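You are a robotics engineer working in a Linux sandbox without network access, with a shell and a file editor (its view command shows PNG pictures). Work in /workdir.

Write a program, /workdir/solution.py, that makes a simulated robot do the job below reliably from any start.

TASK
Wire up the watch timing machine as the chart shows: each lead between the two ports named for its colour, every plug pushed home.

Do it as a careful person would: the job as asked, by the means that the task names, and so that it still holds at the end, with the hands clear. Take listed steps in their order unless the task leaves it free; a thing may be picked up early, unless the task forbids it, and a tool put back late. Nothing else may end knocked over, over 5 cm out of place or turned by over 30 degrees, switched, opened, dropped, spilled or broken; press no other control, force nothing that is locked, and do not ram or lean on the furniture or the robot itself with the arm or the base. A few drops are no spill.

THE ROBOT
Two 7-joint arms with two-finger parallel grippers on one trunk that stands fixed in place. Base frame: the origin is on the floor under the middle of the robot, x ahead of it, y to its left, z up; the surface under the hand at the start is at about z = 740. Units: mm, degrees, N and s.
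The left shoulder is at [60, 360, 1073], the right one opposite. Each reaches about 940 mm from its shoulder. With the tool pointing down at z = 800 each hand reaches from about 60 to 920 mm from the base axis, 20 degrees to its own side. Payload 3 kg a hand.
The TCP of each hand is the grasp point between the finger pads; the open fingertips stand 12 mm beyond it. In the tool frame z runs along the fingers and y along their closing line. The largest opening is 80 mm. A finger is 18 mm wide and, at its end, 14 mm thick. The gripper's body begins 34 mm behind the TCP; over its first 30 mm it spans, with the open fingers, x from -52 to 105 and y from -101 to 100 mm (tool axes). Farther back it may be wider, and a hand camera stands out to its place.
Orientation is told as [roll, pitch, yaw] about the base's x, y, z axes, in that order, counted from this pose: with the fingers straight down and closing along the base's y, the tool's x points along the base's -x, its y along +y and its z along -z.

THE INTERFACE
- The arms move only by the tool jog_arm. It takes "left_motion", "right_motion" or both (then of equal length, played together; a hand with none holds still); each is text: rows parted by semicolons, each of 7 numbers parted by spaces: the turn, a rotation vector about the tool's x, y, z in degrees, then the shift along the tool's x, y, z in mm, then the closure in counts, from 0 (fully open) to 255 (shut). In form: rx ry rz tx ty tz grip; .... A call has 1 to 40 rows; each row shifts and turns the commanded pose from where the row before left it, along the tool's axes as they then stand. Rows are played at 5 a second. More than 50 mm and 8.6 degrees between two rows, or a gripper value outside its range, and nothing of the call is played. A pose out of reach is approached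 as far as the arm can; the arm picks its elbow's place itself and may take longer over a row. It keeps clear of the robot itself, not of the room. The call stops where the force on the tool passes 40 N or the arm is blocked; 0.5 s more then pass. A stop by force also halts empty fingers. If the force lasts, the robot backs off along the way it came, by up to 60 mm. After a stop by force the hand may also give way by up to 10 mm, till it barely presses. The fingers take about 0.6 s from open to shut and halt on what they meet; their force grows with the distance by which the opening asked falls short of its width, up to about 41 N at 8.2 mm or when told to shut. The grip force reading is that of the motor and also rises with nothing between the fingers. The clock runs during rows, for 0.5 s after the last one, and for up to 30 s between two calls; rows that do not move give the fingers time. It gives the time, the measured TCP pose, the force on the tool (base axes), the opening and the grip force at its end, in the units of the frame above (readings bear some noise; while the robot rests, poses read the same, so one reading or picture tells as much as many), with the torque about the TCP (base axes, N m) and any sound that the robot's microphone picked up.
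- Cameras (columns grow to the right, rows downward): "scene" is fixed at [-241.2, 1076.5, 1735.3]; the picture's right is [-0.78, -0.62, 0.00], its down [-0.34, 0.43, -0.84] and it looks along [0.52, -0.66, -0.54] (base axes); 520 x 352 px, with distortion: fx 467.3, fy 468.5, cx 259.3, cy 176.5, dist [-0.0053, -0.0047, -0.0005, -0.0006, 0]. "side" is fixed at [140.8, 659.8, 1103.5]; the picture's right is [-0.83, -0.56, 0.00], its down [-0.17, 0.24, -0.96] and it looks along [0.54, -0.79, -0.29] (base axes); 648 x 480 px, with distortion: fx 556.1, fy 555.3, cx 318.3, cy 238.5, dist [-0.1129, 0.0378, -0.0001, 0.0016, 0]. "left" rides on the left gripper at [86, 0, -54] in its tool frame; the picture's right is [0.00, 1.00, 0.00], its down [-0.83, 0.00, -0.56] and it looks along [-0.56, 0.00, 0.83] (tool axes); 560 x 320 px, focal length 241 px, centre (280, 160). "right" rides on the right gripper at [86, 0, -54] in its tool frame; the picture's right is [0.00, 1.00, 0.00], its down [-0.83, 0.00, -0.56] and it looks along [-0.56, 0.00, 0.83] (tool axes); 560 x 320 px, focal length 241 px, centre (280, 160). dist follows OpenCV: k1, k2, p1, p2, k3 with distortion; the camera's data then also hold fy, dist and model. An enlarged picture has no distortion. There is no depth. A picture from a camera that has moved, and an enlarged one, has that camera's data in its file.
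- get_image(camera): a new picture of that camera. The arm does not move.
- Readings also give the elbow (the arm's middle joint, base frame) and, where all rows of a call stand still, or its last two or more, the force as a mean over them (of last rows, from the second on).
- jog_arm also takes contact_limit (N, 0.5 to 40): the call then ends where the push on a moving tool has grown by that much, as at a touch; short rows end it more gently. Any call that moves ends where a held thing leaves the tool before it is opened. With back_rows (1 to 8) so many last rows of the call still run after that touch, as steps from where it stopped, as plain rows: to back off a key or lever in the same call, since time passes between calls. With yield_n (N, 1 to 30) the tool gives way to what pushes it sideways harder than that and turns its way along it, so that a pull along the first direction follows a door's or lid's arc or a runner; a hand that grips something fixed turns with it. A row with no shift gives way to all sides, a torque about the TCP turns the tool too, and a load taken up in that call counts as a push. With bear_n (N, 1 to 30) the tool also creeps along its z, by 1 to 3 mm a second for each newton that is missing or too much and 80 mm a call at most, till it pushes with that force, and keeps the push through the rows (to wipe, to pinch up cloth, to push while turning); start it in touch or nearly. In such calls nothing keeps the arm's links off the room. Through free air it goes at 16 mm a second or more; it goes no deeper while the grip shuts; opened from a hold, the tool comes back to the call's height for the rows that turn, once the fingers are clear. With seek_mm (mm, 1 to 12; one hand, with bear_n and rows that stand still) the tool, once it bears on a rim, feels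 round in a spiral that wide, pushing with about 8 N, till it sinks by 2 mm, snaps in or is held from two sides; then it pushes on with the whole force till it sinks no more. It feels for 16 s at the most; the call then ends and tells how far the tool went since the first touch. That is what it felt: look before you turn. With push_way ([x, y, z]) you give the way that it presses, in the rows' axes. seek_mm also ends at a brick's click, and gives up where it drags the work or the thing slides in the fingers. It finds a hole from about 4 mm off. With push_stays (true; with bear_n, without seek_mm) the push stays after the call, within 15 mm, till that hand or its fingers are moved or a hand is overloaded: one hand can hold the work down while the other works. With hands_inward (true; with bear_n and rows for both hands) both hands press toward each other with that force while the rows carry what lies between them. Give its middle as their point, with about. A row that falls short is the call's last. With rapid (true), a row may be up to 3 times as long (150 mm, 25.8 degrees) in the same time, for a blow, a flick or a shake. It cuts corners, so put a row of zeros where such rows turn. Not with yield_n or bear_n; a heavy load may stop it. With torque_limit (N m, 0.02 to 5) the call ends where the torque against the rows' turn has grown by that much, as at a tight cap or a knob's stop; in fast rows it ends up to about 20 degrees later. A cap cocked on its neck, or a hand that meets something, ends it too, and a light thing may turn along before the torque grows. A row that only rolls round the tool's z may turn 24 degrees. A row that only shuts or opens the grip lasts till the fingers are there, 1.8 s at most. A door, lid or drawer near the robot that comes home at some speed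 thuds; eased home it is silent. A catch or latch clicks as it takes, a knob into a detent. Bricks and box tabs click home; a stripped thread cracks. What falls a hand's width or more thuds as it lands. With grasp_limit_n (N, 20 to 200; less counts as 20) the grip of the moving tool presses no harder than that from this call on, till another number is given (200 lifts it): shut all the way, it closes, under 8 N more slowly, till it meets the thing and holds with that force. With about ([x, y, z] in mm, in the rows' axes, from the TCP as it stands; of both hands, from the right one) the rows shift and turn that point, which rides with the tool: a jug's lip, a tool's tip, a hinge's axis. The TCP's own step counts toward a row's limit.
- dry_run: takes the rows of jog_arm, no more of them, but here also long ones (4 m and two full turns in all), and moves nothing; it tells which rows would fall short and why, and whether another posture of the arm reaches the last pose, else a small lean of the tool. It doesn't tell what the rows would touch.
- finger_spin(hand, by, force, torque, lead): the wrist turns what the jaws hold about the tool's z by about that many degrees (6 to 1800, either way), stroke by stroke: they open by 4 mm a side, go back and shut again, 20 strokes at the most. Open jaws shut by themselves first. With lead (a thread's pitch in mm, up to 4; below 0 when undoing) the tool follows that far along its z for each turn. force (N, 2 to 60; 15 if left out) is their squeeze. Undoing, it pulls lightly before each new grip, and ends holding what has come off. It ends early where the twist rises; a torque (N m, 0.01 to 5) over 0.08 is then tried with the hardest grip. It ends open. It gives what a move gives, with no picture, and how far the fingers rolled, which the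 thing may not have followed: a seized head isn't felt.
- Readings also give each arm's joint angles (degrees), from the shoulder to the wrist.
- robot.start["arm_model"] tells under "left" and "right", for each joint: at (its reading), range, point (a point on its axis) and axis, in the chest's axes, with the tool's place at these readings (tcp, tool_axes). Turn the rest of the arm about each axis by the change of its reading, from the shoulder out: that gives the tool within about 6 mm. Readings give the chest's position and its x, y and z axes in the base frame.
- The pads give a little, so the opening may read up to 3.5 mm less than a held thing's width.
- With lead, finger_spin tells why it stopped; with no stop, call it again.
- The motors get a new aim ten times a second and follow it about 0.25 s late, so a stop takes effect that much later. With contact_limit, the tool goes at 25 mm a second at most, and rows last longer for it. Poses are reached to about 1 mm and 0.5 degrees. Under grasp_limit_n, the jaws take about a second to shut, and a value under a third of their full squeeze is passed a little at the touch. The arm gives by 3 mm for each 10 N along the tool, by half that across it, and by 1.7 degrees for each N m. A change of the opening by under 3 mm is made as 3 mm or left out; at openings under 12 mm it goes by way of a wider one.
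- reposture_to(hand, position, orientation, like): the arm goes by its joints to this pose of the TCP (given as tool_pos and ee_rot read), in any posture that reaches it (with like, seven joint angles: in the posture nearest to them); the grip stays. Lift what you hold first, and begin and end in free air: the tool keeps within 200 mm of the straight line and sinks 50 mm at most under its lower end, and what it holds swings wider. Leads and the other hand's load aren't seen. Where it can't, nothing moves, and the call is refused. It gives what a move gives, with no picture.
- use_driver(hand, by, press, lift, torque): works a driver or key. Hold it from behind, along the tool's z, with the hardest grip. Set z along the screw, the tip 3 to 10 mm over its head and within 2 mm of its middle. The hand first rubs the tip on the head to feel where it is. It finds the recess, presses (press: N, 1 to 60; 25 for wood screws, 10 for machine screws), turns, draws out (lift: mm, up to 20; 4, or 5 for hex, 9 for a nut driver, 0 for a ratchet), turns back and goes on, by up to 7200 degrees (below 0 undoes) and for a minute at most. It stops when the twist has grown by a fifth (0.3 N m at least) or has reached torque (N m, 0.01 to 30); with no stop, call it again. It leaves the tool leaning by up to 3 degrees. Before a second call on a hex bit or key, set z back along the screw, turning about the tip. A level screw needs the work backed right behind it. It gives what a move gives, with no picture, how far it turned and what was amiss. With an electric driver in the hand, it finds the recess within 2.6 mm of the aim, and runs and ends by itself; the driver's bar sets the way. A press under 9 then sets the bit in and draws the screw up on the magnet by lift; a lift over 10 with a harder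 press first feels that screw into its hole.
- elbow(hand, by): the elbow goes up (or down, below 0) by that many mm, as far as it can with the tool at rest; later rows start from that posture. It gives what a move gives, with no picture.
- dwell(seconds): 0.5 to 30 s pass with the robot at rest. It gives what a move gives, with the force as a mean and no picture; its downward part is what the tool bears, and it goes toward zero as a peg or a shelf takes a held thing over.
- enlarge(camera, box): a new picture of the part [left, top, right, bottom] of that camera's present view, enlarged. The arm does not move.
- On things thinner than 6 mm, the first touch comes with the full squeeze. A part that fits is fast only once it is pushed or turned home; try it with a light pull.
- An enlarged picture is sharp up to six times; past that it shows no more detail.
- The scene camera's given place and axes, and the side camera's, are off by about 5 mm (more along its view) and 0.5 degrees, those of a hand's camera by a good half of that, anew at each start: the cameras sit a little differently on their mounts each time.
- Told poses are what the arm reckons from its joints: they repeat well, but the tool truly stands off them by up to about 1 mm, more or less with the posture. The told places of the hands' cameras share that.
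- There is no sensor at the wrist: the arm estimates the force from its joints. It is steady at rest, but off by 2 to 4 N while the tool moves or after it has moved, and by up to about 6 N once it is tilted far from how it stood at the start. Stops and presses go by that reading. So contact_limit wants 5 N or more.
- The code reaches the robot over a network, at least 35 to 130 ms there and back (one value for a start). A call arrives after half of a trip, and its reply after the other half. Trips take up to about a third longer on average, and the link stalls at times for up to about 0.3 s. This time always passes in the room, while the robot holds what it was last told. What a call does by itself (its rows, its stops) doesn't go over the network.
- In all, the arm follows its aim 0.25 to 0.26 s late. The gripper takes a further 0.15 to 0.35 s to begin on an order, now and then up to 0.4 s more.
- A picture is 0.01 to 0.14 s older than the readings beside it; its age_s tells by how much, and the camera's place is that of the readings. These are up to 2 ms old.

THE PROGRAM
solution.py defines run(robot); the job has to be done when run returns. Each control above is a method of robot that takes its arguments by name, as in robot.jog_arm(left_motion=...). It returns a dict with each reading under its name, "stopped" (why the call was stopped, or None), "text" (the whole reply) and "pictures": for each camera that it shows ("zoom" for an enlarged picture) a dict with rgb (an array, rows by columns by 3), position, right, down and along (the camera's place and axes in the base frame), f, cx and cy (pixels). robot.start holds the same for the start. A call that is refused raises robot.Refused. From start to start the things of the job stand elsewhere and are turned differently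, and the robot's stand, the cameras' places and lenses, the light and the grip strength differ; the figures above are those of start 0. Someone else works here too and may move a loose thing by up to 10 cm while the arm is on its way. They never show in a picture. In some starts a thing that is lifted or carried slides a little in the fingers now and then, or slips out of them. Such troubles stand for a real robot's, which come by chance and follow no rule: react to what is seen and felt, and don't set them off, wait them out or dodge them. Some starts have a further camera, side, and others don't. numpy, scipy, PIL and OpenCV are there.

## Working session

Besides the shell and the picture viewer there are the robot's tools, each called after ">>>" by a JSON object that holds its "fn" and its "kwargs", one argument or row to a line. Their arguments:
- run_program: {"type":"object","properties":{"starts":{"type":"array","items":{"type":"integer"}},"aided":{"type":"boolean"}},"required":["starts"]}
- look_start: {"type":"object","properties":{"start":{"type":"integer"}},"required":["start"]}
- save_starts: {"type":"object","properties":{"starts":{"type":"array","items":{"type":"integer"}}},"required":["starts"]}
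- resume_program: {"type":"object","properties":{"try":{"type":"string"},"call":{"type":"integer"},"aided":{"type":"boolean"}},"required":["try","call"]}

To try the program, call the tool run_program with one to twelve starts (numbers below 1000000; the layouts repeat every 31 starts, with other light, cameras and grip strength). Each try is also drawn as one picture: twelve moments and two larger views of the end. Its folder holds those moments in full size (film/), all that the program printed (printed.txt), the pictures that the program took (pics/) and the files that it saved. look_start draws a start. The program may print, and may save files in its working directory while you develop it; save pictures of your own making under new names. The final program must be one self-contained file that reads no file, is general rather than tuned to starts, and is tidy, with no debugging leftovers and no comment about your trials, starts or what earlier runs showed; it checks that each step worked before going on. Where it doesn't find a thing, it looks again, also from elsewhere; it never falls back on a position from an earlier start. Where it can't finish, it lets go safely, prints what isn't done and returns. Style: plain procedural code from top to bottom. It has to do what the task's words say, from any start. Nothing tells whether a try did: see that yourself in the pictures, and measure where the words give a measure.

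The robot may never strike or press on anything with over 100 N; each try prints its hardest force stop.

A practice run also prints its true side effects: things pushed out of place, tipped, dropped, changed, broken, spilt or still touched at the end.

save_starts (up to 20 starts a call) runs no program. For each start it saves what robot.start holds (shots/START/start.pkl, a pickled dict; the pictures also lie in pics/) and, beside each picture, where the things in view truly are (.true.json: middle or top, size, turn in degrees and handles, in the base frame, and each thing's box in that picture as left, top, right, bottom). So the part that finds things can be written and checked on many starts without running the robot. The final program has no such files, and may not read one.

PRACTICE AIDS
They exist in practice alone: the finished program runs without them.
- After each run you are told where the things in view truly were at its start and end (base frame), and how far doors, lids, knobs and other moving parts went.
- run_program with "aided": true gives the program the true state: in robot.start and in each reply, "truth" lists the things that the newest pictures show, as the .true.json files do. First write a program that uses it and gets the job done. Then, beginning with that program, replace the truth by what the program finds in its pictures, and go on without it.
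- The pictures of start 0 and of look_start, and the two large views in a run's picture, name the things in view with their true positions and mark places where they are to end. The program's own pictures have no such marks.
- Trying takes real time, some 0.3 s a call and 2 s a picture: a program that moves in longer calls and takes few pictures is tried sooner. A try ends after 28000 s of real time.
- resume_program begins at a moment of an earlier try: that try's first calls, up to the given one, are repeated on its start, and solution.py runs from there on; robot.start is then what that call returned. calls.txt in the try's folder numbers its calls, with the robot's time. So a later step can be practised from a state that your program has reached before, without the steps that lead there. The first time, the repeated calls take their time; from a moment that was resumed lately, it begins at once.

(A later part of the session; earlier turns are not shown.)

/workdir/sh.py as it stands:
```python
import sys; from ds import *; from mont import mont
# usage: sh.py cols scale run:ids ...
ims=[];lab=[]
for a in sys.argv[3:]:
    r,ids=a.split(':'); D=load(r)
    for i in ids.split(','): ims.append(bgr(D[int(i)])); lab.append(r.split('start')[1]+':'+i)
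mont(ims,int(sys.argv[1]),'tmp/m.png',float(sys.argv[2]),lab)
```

>>> {"fn": "run_program", "kwargs": {
  "starts": [14,47,18,81,20,1008,2001,3021],
  "aided": true
}}

```text
start 14: the program ran to its end; ended at 858 s after 654 calls; force stops 0; side effects: none; picture: runs/020_start14/film.png
truly, at the start (base frame, mm): grey lead middle [505.0, 343.0, 742.0]; grey plug middle [634.0, 370.0, 745.0], turned -101.0 degrees; grey plug middle [614.0, 268.0, 745.0], turned -101.0 degrees; red lead middle [525.0, 164.0, 742.0]; red plug middle [638.0, 225.0, 747.0], turned -80.0 degrees; red plug middle [651.0, 146.0, 747.0], turned -80.0 degrees; yellow lead middle [553.0, 70.0, 742.0]; yellow plug middle [677.0, 100.0, 747.0], turned -94.0 degrees; yellow plug middle [671.0, 21.0, 747.0], turned -94.0 degrees; green lead middle [549.0, -29.0, 742.0]; green plug middle [676.0, -20.0, 747.0], turned -104.0 degrees; green plug middle [657.0, -98.0, 747.0], turned -104.0 degrees; blue lead middle [575.0, -207.0, 742.0]; blue plug middle [694.0, -158.0, 747.0], turned -86.0 degrees; blue plug middle [699.0, -238.0, 747.0], turned -86.0 degrees; black lead middle [599.0, -377.0, 742.0]
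truly, at the end (base frame, mm): grey lead middle [649.0, 243.0, 756.0]; grey plug middle [756.0, 365.0, 774.0], turned -90.0 degrees; grey plug middle [755.0, 120.0, 774.0], turned -90.0 degrees; red lead middle [655.0, 169.0, 756.0]; red plug middle [766.0, 273.0, 774.0], turned -90.0 degrees; red plug middle [766.0, 74.0, 774.0], turned -90.0 degrees; yellow lead middle [651.0, 112.0, 756.0]; yellow plug middle [766.0, 195.0, 774.0], turned -90.0 degrees; yellow plug middle [766.0, 28.0, 774.0], turned -90.0 degrees; green lead middle [651.0, -99.0, 755.0]; green plug middle [766.0, -18.0, 774.0], turned -90.0 degrees; green plug middle [766.0, -185.0, 774.0], turned -90.0 degrees; blue lead middle [655.0, -165.0, 756.0]; blue plug middle [766.0, -64.0, 774.0], turned -90.0 degrees; blue plug middle [766.0, -263.0, 774.0], turned -90.0 degrees; black lead middle [648.0, -230.0, 756.0]
Every plug is home.

start 47: the program ran to its end; ended at 928 s after 688 calls; force stops 0; side effects: none; picture: runs/020_start47/film.png
truly, at the start (base frame, mm): grey lead middle [486.0, 104.0, 743.0]; grey plug middle [581.0, 194.0, 745.0], turned -70.0 degrees; grey plug middle [617.0, 97.0, 745.0], turned -70.0 degrees; red lead middle [583.0, 120.0, 742.0]; red plug middle [703.0, 166.0, 747.0], turned -87.0 degrees; red plug middle [706.0, 86.0, 747.0], turned -87.0 degrees; yellow lead middle [541.0, 3.0, 742.0]; yellow plug middle [668.0, 13.0, 747.0], turned -104.0 degrees; yellow plug middle [649.0, -65.0, 747.0], turned -104.0 degrees; green lead middle [553.0, -149.0, 742.0]; green plug middle [678.0, -123.0, 747.0], turned -97.0 degrees; green plug middle [669.0, -202.0, 747.0], turned -97.0 degrees; blue lead middle [508.0, -196.0, 743.0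]; blue plug middle [631.0, -163.0, 747.0], turned -93.0 degrees; blue plug middle [627.0, -242.0, 747.0], turned -93.0 degrees; black lead middle [498.0, -392.0, 742.0]
truly, at the end (base frame, mm): grey lead middle [649.0, 143.0, 756.0]; grey plug middle [755.0, 265.0, 774.0], turned -90.0 degrees; grey plug middle [755.0, 20.0, 774.0], turned -90.0 degrees; red lead middle [655.0, 75.0, 756.0]; red plug middle [766.0, 173.0, 774.0], turned -90.0 degrees; red plug middle [766.0, -26.0, 774.0], turned -90.0 degrees; yellow lead middle [651.0, 9.0, 756.0]; yellow plug middle [766.0, 95.0, 774.0], turned -90.0 degrees; yellow plug middle [766.0, -72.0, 774.0], turned -90.0 degrees; green lead middle [651.0, -199.0, 756.0]; green plug middle [766.0, -118.0, 774.0], turned -90.0 degrees; green plug middle [766.0, -285.0, 774.0], turned -90.0 degrees; blue lead middle [655.0, -264.0, 756.0]; blue plug middle [766.0, -164.0, 774.0], turned -90.0 degrees; blue plug middle [766.0, -363.0, 774.0], turned -90.0 degrees; black lead middle [648.0, -330.0, 756.0]
Every plug is home.

start 18: the program ran to its end; ended at 2622 s after 2079 calls; force stops 0; side effects: none; picture: runs/020_start18/film.png
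truly, at the start (base frame, mm): grey lead middle [540.0, 269.0, 742.0]; grey plug middle [650.0, 341.0, 745.0], turned -80.0 degrees; grey plug middle [668.0, 239.0, 745.0], turned -80.0 degrees; red lead middle [509.0, 144.0, 742.0]; red plug middle [632.0, 178.0, 747.0], turned -93.0 degrees; red plug middle [628.0, 98.0, 747.0], turned -93.0 degrees; yellow lead middle [536.0, 9.0, 742.0]; yellow plug middle [659.0, 44.0, 747.0], turned -93.0 degrees; yellow plug middle [655.0, -36.0, 747.0], turned -93.0 degrees; green lead middle [573.0, -121.0, 742.0]; green plug middle [696.0, -87.0, 747.0], turned -93.0 degrees; green plug middle [692.0, -166.0, 747.0], turned -93.0 degrees; blue lead middle [573.0, -265.0, 743.0]; blue plug middle [690.0, -215.0, 747.0], turned -85.0 degrees; blue plug middle [698.0, -295.0, 747.0], turned -85.0 degrees; black lead middle [516.0, -295.0, 742.0]
truly, at the end (base frame, mm): grey lead middle [658.0, 169.0, 759.0]; grey plug middle [755.0, 315.0, 774.0], turned -90.0 degrees; grey plug middle [755.0, 70.0, 774.0], turned -90.0 degrees; red lead middle [674.0, 124.0, 750.0]; red plug middle [735.0, 227.0, 754.0], turned -8.0 degrees; red plug middle [766.0, 24.0, 774.0], turned -90.0 degrees; yellow lead middle [651.0, 61.0, 756.0]; yellow plug middle [766.0, 145.0, 774.0], turned -90.0 degrees; yellow plug middle [766.0, -22.0, 774.0], turned -90.0 degrees; green lead middle [651.0, -150.0, 755.0]; green plug middle [766.0, -68.0, 774.0], turned -90.0 degrees; green plug middle [766.0, -235.0, 774.0], turned -90.0 degrees; blue lead middle [654.0, -213.0, 758.0]; blue plug middle [766.0, -114.0, 774.0], turned -90.0 degrees; blue plug middle [766.0, -313.0, 774.0], turned -90.0 degrees; black lead middle [648.0, -281.0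, 755.0]
Not done: no plug is home in MIC 1

start 81: the program ran to its end; ended at 925 s after 698 calls; force stops 0; side effects: none; picture: runs/020_start81/film.png
truly, at the start (base frame, mm): grey lead middle [601.0, 359.0, 742.0]; grey plug middle [727.0, 399.0, 745.0], turned -96.0 degrees; grey plug middle [716.0, 296.0, 745.0], turned -96.0 degrees; red lead middle [573.0, 209.0, 742.0]; red plug middle [694.0, 248.0, 747.0], turned -90.0 degrees; red plug middle [694.0, 168.0, 747.0], turned -90.0 degrees; yellow lead middle [573.0, 39.0, 742.0]; yellow plug middle [680.0, 110.0, 747.0], turned -75.0 degrees; yellow plug middle [701.0, 33.0, 747.0], turned -75.0 degrees; green lead middle [577.0, -89.0, 743.0]; green plug middle [692.0, -37.0, 747.0], turned -84.0 degrees; green plug middle [704.0, -116.0, 747.0], turned -81.0 degrees; blue lead middle [547.0, -102.0, 742.0]; blue plug middle [670.0, -80.0, 747.0], turned -96.0 degrees; blue plug middle [665.0, -157.0, 747.0], turned -96.0 degrees; black lead middle [517.0, -309.0, 742.0]
truly, at the end (base frame, mm): grey lead middle [649.0, 244.0, 756.0]; grey plug middle [755.0, 365.0, 774.0], turned -90.0 degrees; grey plug middle [755.0, 120.0, 774.0], turned -91.0 degrees; red lead middle [655.0, 172.0, 757.0]; red plug middle [766.0, 273.0, 774.0], turned -90.0 degrees; red plug middle [766.0, 74.0, 774.0], turned -90.0 degrees; yellow lead middle [651.0, 110.0, 756.0]; yellow plug middle [766.0, 195.0, 774.0], turned -90.0 degrees; yellow plug middle [766.0, 28.0, 774.0], turned -90.0 degrees; green lead middle [651.0, -99.0, 756.0]; green plug middle [766.0, -18.0, 774.0], turned -90.0 degrees; green plug middle [766.0, -185.0, 774.0], turned -90.0 degrees; blue lead middle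 [655.0, -162.0, 755.0]; blue plug middle [766.0, -64.0, 774.0], turned -90.0 degrees; blue plug middle [766.0, -263.0, 774.0], turned -90.0 degrees; black lead middle [648.0, -230.0, 756.0]
Every plug is home.

start 20: the program ran to its end; ended at 843 s after 652 calls; force stops 0; side effects: none; picture: runs/020_start20/film.png
truly, at the start (base frame, mm): grey lead middle [497.0, 417.0, 742.0]; grey plug middle [627.0, 429.0, 745.0], turned -108.0 degrees; grey plug middle [596.0, 330.0, 745.0], turned -108.0 degrees; red lead middle [549.0, 211.0, 742.0]; red plug middle [659.0, 278.0, 747.0], turned -75.0 degrees; red plug middle [675.0, 199.0, 747.0], turned -79.0 degrees; yellow lead middle [535.0, 111.0, 742.0]; yellow plug middle [654.0, 150.0, 747.0], turned -87.0 degrees; yellow plug middle [660.0, 73.0, 747.0], turned -95.0 degrees; green lead middle [591.0, 5.0, 742.0]; green plug middle [715.0, 36.0, 747.0], turned -94.0 degrees; green plug middle [709.0, -44.0, 747.0], turned -94.0 degrees; blue lead middle [539.0, -192.0, 744.0]; blue plug middle [635.0, -107.0, 747.0], turned -67.0 degrees; blue plug middle [665.0, -179.0, 747.0], turned -65.0 degrees; black lead middle [542.0, -238.0, 742.0]
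truly, at the end (base frame, mm): grey lead middle [649.0, 290.0, 757.0]; grey plug middle [756.0, 415.0, 774.0], turned -90.0 degrees; grey plug middle [756.0, 170.0, 774.0], turned -90.0 degrees; red lead middle [655.0, 224.0, 756.0]; red plug middle [766.0, 323.0, 774.0], turned -90.0 degrees; red plug middle [766.0, 124.0, 774.0], turned -90.0 degrees; yellow lead middle [651.0, 161.0, 756.0]; yellow plug middle [766.0, 245.0, 774.0], turned -90.0 degrees; yellow plug middle [766.0, 78.0, 774.0], turned -90.0 degrees; green lead middle [651.0, -51.0, 756.0]; green plug middle [766.0, 32.0, 774.0], turned -90.0 degrees; green plug middle [766.0, -135.0, 774.0], turned -90.0 degrees; blue lead middle [655.0, -115.0, 756.0]; blue plug middle [766.0, -14.0, 774.0], turned -90.0 degrees; blue plug middle [766.0, -213.0, 774.0], turned -90.0 degrees; black lead middle [648.0, -181.0, 755.0]
Every plug is home.

start 1008: the program ran to its end; ended at 909 s after 669 calls; force stops 0; side effects: none; picture: runs/020_start1008/film.png
truly, at the start (base frame, mm): grey lead middle [486.0, 104.0, 743.0]; grey plug middle [581.0, 194.0, 745.0], turned -70.0 degrees; grey plug middle [617.0, 97.0, 745.0], turned -70.0 degrees; red lead middle [583.0, 120.0, 742.0]; red plug middle [703.0, 166.0, 747.0], turned -87.0 degrees; red plug middle [706.0, 86.0, 747.0], turned -87.0 degrees; yellow lead middle [541.0, 3.0, 742.0]; yellow plug middle [668.0, 13.0, 747.0], turned -104.0 degrees; yellow plug middle [649.0, -65.0, 747.0], turned -104.0 degrees; green lead middle [553.0, -149.0, 742.0]; green plug middle [678.0, -123.0, 747.0], turned -97.0 degrees; green plug middle [669.0, -202.0, 747.0], turned -97.0 degrees; blue lead middle [508.0, -196.0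, 743.0]; blue plug middle [631.0, -163.0, 747.0], turned -93.0 degrees; blue plug middle [627.0, -242.0, 747.0], turned -93.0 degrees; black lead middle [498.0, -392.0, 742.0]
truly, at the end (base frame, mm): grey lead middle [649.0, 143.0, 756.0]; grey plug middle [755.0, 265.0, 774.0], turned -90.0 degrees; grey plug middle [755.0, 20.0, 774.0], turned -90.0 degrees; red lead middle [655.0, 75.0, 756.0]; red plug middle [766.0, 173.0, 774.0], turned -90.0 degrees; red plug middle [766.0, -26.0, 774.0], turned -90.0 degrees; yellow lead middle [651.0, 9.0, 756.0]; yellow plug middle [766.0, 95.0, 774.0], turned -90.0 degrees; yellow plug middle [766.0, -72.0, 774.0], turned -90.0 degrees; green lead middle [651.0, -199.0, 756.0]; green plug middle [766.0, -118.0, 774.0], turned -90.0 degrees; green plug middle [766.0, -285.0, 774.0], turned -90.0 degrees; blue lead middle [655.0, -264.0, 756.0]; blue plug middle [766.0, -164.0, 774.0], turned -90.0 degrees; blue plug middle [766.0, -363.0, 774.0], turned -90.0 degrees; black lead middle [648.0, -331.0, 756.0]
Every plug is home.

start 2001: the program ran to its end; ended at 770 s after 612 calls; force stops 0; side effects: none; picture: runs/020_start2001/film.png
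truly, at the start (base frame, mm): grey lead middle [590.0, 375.0, 742.0]; grey plug middle [719.0, 349.0, 745.0], turned -125.0 degrees; grey plug middle [660.0, 263.0, 745.0], turned -125.0 degrees; red lead middle [499.0, 87.0, 742.0]; red plug middle [602.0, 162.0, 747.0], turned -72.0 degrees; red plug middle [626.0, 86.0, 747.0], turned -72.0 degrees; yellow lead middle [590.0, 20.0, 742.0]; yellow plug middle [711.0, 60.0, 747.0], turned -90.0 degrees; yellow plug middle [711.0, -20.0, 747.0], turned -90.0 degrees; green lead middle [582.0, -102.0, 742.0]; green plug middle [700.0, -53.0, 747.0], turned -86.0 degrees; green plug middle [706.0, -133.0, 747.0], turned -86.0 degrees; blue lead middle [500.0, -191.0, 743.0]; blue plug middle [614.0, -133.0, 747.0], turned -81.0 degrees; blue plug middle [626.0, -213.0, 747.0], turned -82.0 degrees; black lead middle [574.0, -348.0, 742.0]
truly, at the end (base frame, mm): grey lead middle [649.0, 193.0, 757.0]; grey plug middle [755.0, 315.0, 774.0], turned -90.0 degrees; grey plug middle [755.0, 70.0, 774.0], turned -90.0 degrees; red lead middle [655.0, 124.0, 755.0]; red plug middle [766.0, 223.0, 774.0], turned -90.0 degrees; red plug middle [766.0, 24.0, 774.0], turned -90.0 degrees; yellow lead middle [651.0, 60.0, 756.0]; yellow plug middle [766.0, 145.0, 774.0], turned -90.0 degrees; yellow plug middle [766.0, -22.0, 774.0], turned -90.0 degrees; green lead middle [651.0, -152.0, 755.0]; green plug middle [766.0, -68.0, 774.0], turned -90.0 degrees; green plug middle [766.0, -235.0, 774.0], turned -90.0 degrees; blue lead middle [655.0, -212.0, 757.0]; blue plug middle [766.0, -114.0, 774.0], turned -90.0 degrees; blue plug middle [766.0, -313.0, 774.0], turned -90.0 degrees; black lead middle [648.0, -281.0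, 755.0]
Every plug is home.

start 3021: the program ran to its end; ended at 830 s after 630 calls; force stops 0; side effects: none; picture: runs/020_start3021/film.png
truly, at the start (base frame, mm): grey lead middle [505.0, 343.0, 742.0]; grey plug middle [634.0, 370.0, 745.0], turned -101.0 degrees; grey plug middle [614.0, 268.0, 745.0], turned -101.0 degrees; red lead middle [525.0, 164.0, 742.0]; red plug middle [638.0, 225.0, 747.0], turned -80.0 degrees; red plug middle [651.0, 146.0, 747.0], turned -80.0 degrees; yellow lead middle [553.0, 70.0, 742.0]; yellow plug middle [677.0, 100.0, 747.0], turned -94.0 degrees; yellow plug middle [671.0, 21.0, 747.0], turned -94.0 degrees; green lead middle [549.0, -29.0, 742.0]; green plug middle [676.0, -20.0, 747.0], turned -104.0 degrees; green plug middle [657.0, -98.0, 747.0], turned -104.0 degrees; blue lead middle [575.0, -207.0, 742.0]; blue plug middle [694.0, -158.0, 747.0], turned -86.0 degrees; blue plug middle [699.0, -238.0, 747.0], turned -86.0 degrees; black lead middle [599.0, -377.0, 742.0]
truly, at the end (base frame, mm): grey lead middle [649.0, 243.0, 756.0]; grey plug middle [755.0, 364.0, 774.0], turned -89.0 degrees; grey plug middle [755.0, 120.0, 774.0], turned -90.0 degrees; red lead middle [655.0, 171.0, 757.0]; red plug middle [766.0, 273.0, 774.0], turned -90.0 degrees; red plug middle [766.0, 74.0, 774.0], turned -90.0 degrees; yellow lead middle [651.0, 109.0, 756.0]; yellow plug middle [766.0, 195.0, 774.0], turned -90.0 degrees; yellow plug middle [766.0, 28.0, 774.0], turned -90.0 degrees; green lead middle [651.0, -98.0, 756.0]; green plug middle [766.0, -18.0, 774.0], turned -90.0 degrees; green plug middle [766.0, -185.0, 774.0], turned -90.0 degrees; blue lead middle [655.0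, -164.0, 755.0]; blue plug middle [766.0, -64.0, 774.0], turned -90.0 degrees; blue plug middle [766.0, -263.0, 774.0], turned -90.0 degrees; black lead middle [648.0, -231.0, 756.0]
Every plug is home.
```

```bash
cd /workdir && python3 summ.py 020 | cut -c1-260; grep -A4 "choose red MIC 1" runs/020_start18/log.txt | grep -c "grip"; grep "grip\|NONE\|lay" runs/020_start18/log.txt | tail -5 | cut -c1-120
```

```text
## 020_start14 goes 14 maxF 29 err [1.2 0.2] cal ['0.73', '0.8'] regrips 0 [654 858s] END done 12 real 914
   @319 green MIC 3 [649 -98] -21 q0.77 #51 | r -23 q0.84 clut 365.0 #53 | grip True 27 cost 138 yaw -23 open 14 touch 0.0 gap 5.1 | lay [695.3 -137.1] 5.1
   @555 red MIC 1 [631. 226] 44 q0.88 #84 | l 44 q1.00 clut 0.0 #87 | grip True -3.5 cost 0 yaw 44 open 22 touch 0.0 gap 12.4 | STOP lift:684 the held thing left the tool; the commanded | lift crossed False | STOP put_down:695 the force on the tool changed by 
## 020_start18 goes 50 maxF 34 err [9.2 5.1] cal ['0.82', '0.76'] regrips 2 [2079 2622s] END done 11 real 2145
   @380 red CH 1 [618 99] 179 q0.61 #64 | l -4 q0.82 clut 235.0 #67 | grip True 27 cost 132 yaw -4 open 14 touch 0.0 gap 5.2 | lay [668.5 73.3] 5.2 | STOP put_down:695 the force on the tool changed by as much as
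   @487 red MIC 1 [629 180] 48 q0.93 #80 | l 48 q0.99 clut 0.0 #83 | grip True -3.5 cost 0 yaw 48 open 22 touch 0.0 gap 12.7 | press_home red | in False nosnap rise 7.4  (s25.0 max13) (s25.1 max14) (s-5.1 max27) inhand ([-1.6, -0.6, 0.5]), -6.0, 111) gap 0.0 #
   @685 red MIC 1 [761. 259.] 44 q0.67 #106 | l 28 q0.75 clut 199.0 #109 | grip True -58 cost 299 yaw 15 open 27 touch 0.0 gap 2.2 | lift crossed True | lay [634.4 251.6] 2.2 | STOP put_down:695 the force on the tool changed by as much as
   @712 red MIC 1 [670 289] 79 q0.63 #110 | l 80 q0.89 clut 345.0 #113 | STOP grip:654 the force on the tool changed by as much as | grip False -70 cost 170 yaw 62 open 16 touch 2.6 gap 16.9
   @734 red MIC 1 [651 305] 115 q0.78 #114 | l -66 q0.74 clut 0.0 #117 | grip True -3.5 cost 0 yaw -66 open 22 touch 0.0 gap 12.6 | lift crossed True | press_home red | in False nosnap rise 7.4  (s1.2 max34) inhand ([-20.7, -0.6, -0.6]), 179.0, 90) gap 0.0 #11
   @808 red MIC 1 [744 224. ] 144 q0.70 #124 | l 145 q0.82 clut 1.0 #127
   @827 red MIC 1 [743 224] 142 q0.74 #132 | l 145 q0.82 clut 1.0 #135
   @850 red MIC 1 [744. 224] 142 q0.70 #140 | l 146 q0.81 clut 0.0 #143
   @891 red MIC 1 [744 224] 142 q0.76 #148 | l 146 q0.82 clut 1.0 #157
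   ... 30 more
## 020_start20 goes 12 maxF 20 err [1.3 0.2] cal ['0.78', '0.74'] regrips 0 [652 843s] END done 12 real 893
## 020_start47 goes 14 maxF 22 err [1.6 0.2] cal ['0.8', '0.77'] regrips 0 [688 928s] END done 12 real 984
   @444 green MIC 3 [662 -205] 2 q0.81 #77 | r 2 q0.94 clut 119.0 #79 | grip True 27 cost 130 yaw 2 open 14 touch 0.0 gap 4.9 | lay [700.7 -231.1] 4.9
   @552 yellow MIC 2 [666 22] -167 q0.62 #92 | l 16 q0.88 clut 167.0 #95 | grip True 27 cost 130 yaw 16 open 14 touch 0.2 gap 4.9 | lay [716.8 47.6] 4.9 | STOP put_down:695 the force on the tool changed by as much as
## 020_start81 goes 13 maxF 30 err [1.  0.4] cal ['0.8', '0.75'] regrips 0 [698 925s] END done 12 real 958
   @262 red CH 1 [685 168] -1 q0.86 #44 | l 0 q1.00 clut 0.0 #47 | grip True -3.5 cost 0 yaw 0 open 22 touch 0.3 gap 12.8 | in False nosnap rise 7.2  (s26.5 max16) (s26.4 max14) (s20.6 max30) (s26.3 max16) (s26.1 max13) inhand ([-1.9, 0.7, -0.5]), 0.0, 102) ga
## 020_start1008 goes 13 maxF 31 err [1.2 0.7] cal ['0.85', '0.75'] regrips 1 [669 909s] END done 12 real 977
   @529 yellow MIC 2 [664 21] -165 q0.66 #80 | l 13 q0.94 clut 158.0 #83 | grip True 27 cost 130 yaw 13 open 14 touch 0.0 gap 5.0 | lay [716.6 46.6] 5.0 | STOP put_down:695 the force on the tool changed by as much as
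## 020_start2001 goes 12 maxF 22 err [1.2 0.3] cal ['0.81', '0.74'] regrips 0 [612 770s] END done 12 real 822
## 020_start3021 goes 13 maxF 24 err [0.6 0.3] cal ['0.82', '0.81'] regrips 0 [630 830s] END done 12 real 890
   @309 green MIC 3 [645 -99] -16 q0.77 #51 | r -19 q0.86 clut 367.0 #53 | grip True -34 cost 140 yaw -17 open 12 touch 0.3 gap 1.9 | lift crossed True | lay [597.2 -60.1] 1.9 | STOP put_down:695 the force on the tool changed by as much as
5
[1792 2272s] close: NONE pic 468
[1865 2362s] close: NONE pic 495
[1936 2449s] close: NONE pic 522
[2013 2543s] close: NONE pic 549
[2043 2581s] close: NONE pic 562
```

```bash
cd /workdir && grep -A8 "^\[487\|^\[734" runs/020_start18/log.txt | grep "plug_in\|STOP\|lay\|seat" | cut -c1-260;  grep -A5 "^\[262" runs/020_start81/log.txt | grep plug_in | cut -c1-330; python3 sh.py 3 0.9 020_start18:84,85,109,117,118,127 020_start81:48 020_start14:88 020_start20:$(grep -m1 plug_in runs/020_start20/log.txt | sed 's/.*pic //')
```

```text
[554 713s] plug_in False nosnap rise 7.4 hole (array([-5.2, -2. ]), 0.05) (n7 s25.0 max13 y1 z2) (n8 s25.1 max14 y1 z4) (n23 s-5.1 max27 y-1 z4) inhand (array([-1.6, -0.6,  0.5]), -6.0, 111) gap 0.0 pic 84
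[556 718s] lay [633.7 182.6] 0.0
[563 727s] seat MIC 1 [17.56, 0.37, 0.69] pic 85
[779 1020s] plug_in False nosnap rise 7.4 hole (array([-0.1,  0.2]), 1.16) (n19 s1.2 max34 y1 z6) inhand (array([-20.7,  -0.6,  -0.6]), 179.0, 90) gap 0.0 pic 118
[781 1027s] lay [681.5 346.1] 0.0
[788 1036s] seat MIC 1 [14.25, 0.92, 0.79] pic 119
[333 428s] plug_in False nosnap rise 7.2 hole (array([-0.1,  0.5]), 0.27) (n8 s26.5 max16 y1 z1) (n8 s26.4 max14 y1 z3) (n12 s20.6 max30 y2 z2) (n8 s26.3 max16 y2 z2) (n7 s26.1 max13 y1 z4) inhand (array([-1.9,  0.7, -0.5]), 0.0, 102) gap 12.5 pic 48
```

View /workdir/tmp/m.png

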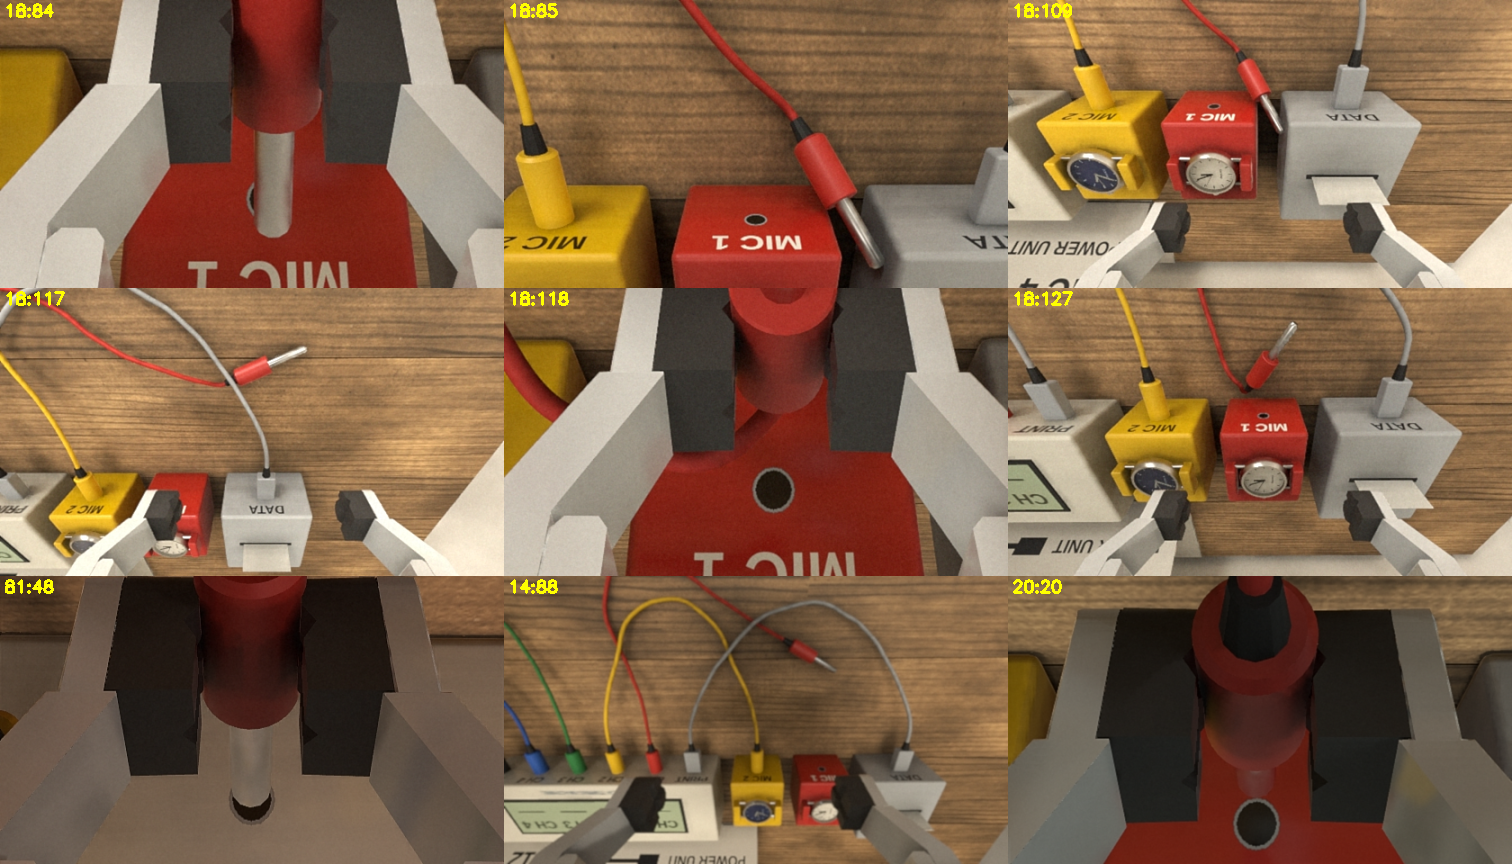

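```bash
cd /workdir && cat > ih.py <<'EOF'
import re,glob,sys,numpy as np
R=[]
for f in sorted(glob.glob('runs/0*_start*/log.txt')):
    if int(f[5:8])<int(sys.argv[1]): continue
    for l in open(f):
        m=re.search(r'inhand \(array\(\[([^\]]*)\]\), ([-\d.]+), (\d+)',l)
        if m:
            v=[float(x) for x in m.group(1).split(',')]; R.append((f[5:-8],re.search(r'pic (\d+)',l).group(1),*v,float(m.group(2)),int(m.group(3))-90,'SNAP' in l))
t=np.array([r[6] for r in R]); print(len(R),dict(zip(*[x.tolist() for x in np.unique(t,return_counts=True)])))
for r in R:
    if abs(r[6])>2 or abs(r[2]+1)>4 or abs(r[4])>2.5: print(r)
EOF
python3 ih.py 15; python3 sh.py 3 0.9 020_start18:83 020_start81:47 020_start14:87
```

```text
299 {-8: 1, -7: 3, -2: 1, -1: 24, 0: 238, 1: 24, 2: 3, 3: 1, 4: 2, 12: 1, 21: 1}
('016_start1', '31', -5.6, -1.2, -0.4, 0.0, 0, True)
('016_start1', '38', -5.3, -1.9, -0.7, 0.0, 0, True)
('016_start1', '62', -6.2, -1.6, -0.6, 0.0, 0, True)
('016_start1', '104', -6.0, -1.5, -0.2, 0.0, 0, True)
('016_start15', '86', 3.6, 0.1, -1.5, 0.0, 0, True)
('016_start15', '124', -0.7, -0.5, 0.0, 0.0, 4, True)
('016_start6', '23', -8.9, -0.0, 0.4, -1.0, 0, False)
('016_start6', '27', -9.9, -0.1, -0.1, 0.0, 0, False)
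('016_start6', '36', -7.4, -0.5, -1.0, -1.0, 0, True)
('016_start6', '41', -10.3, -0.6, -0.1, -1.0, 0, False)
('016_start6', '46', -8.0, 0.5, -0.6, 0.0, 0, True)
('016_start6', '54', -12.5, 0.3, -0.4, 0.0, 0, False)
('016_start6', '59', -10.5, 0.2, 0.1, -1.0, 0, False)
('016_start6', '89', -11.5, -0.3, -0.0, 0.0, -1, False)
('016_start6', '97', -1.1, 0.3, -0.0, 0.0, -8, False)
('016_start6', '109', -0.4, -0.3, 0.4, 1.0, -7, False)
('016_start6', '120', 0.6, -0.3, 0.7, 1.0, -7, True)
('016_start6', '141', -11.1, 0.2, -0.7, -1.0, 0, False)
('016_start6', '247', -9.5, 0.3, 0.1, -1.0, 0, False)
('016_start6', '251', -10.3, -0.5, -0.5, -1.0, 0, False)
('016_start6', '265', -10.7, -0.1, -0.0, 0.0, 0, False)
('016_start7', '94', -7.6, 0.5, -1.3, -1.0, 0, False)
('016_start7', '224', -10.0, 1.0, -0.9, 0.0, 0, False)
('016_start7', '228', -11.9, 0.5, -0.9, 1.0, -7, False)
('017_start15', '82', -2.5, -0.5, -0.2, 0.0, 3, True)
('018_start106', '66', 4.2, 0.2, -0.7, 0.0, -1, True)
('018_start73', '54', -0.1, 0.7, 1.4, -1.0, 4, True)
('020_start18', '84', -1.6, -0.6, 0.5, -6.0, 21, False)
('020_start18', '118', -20.7, -0.6, -0.6, 179.0, 0, False)
('020_start81', '48', -1.9, 0.7, -0.5, 0.0, 12, False)
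```

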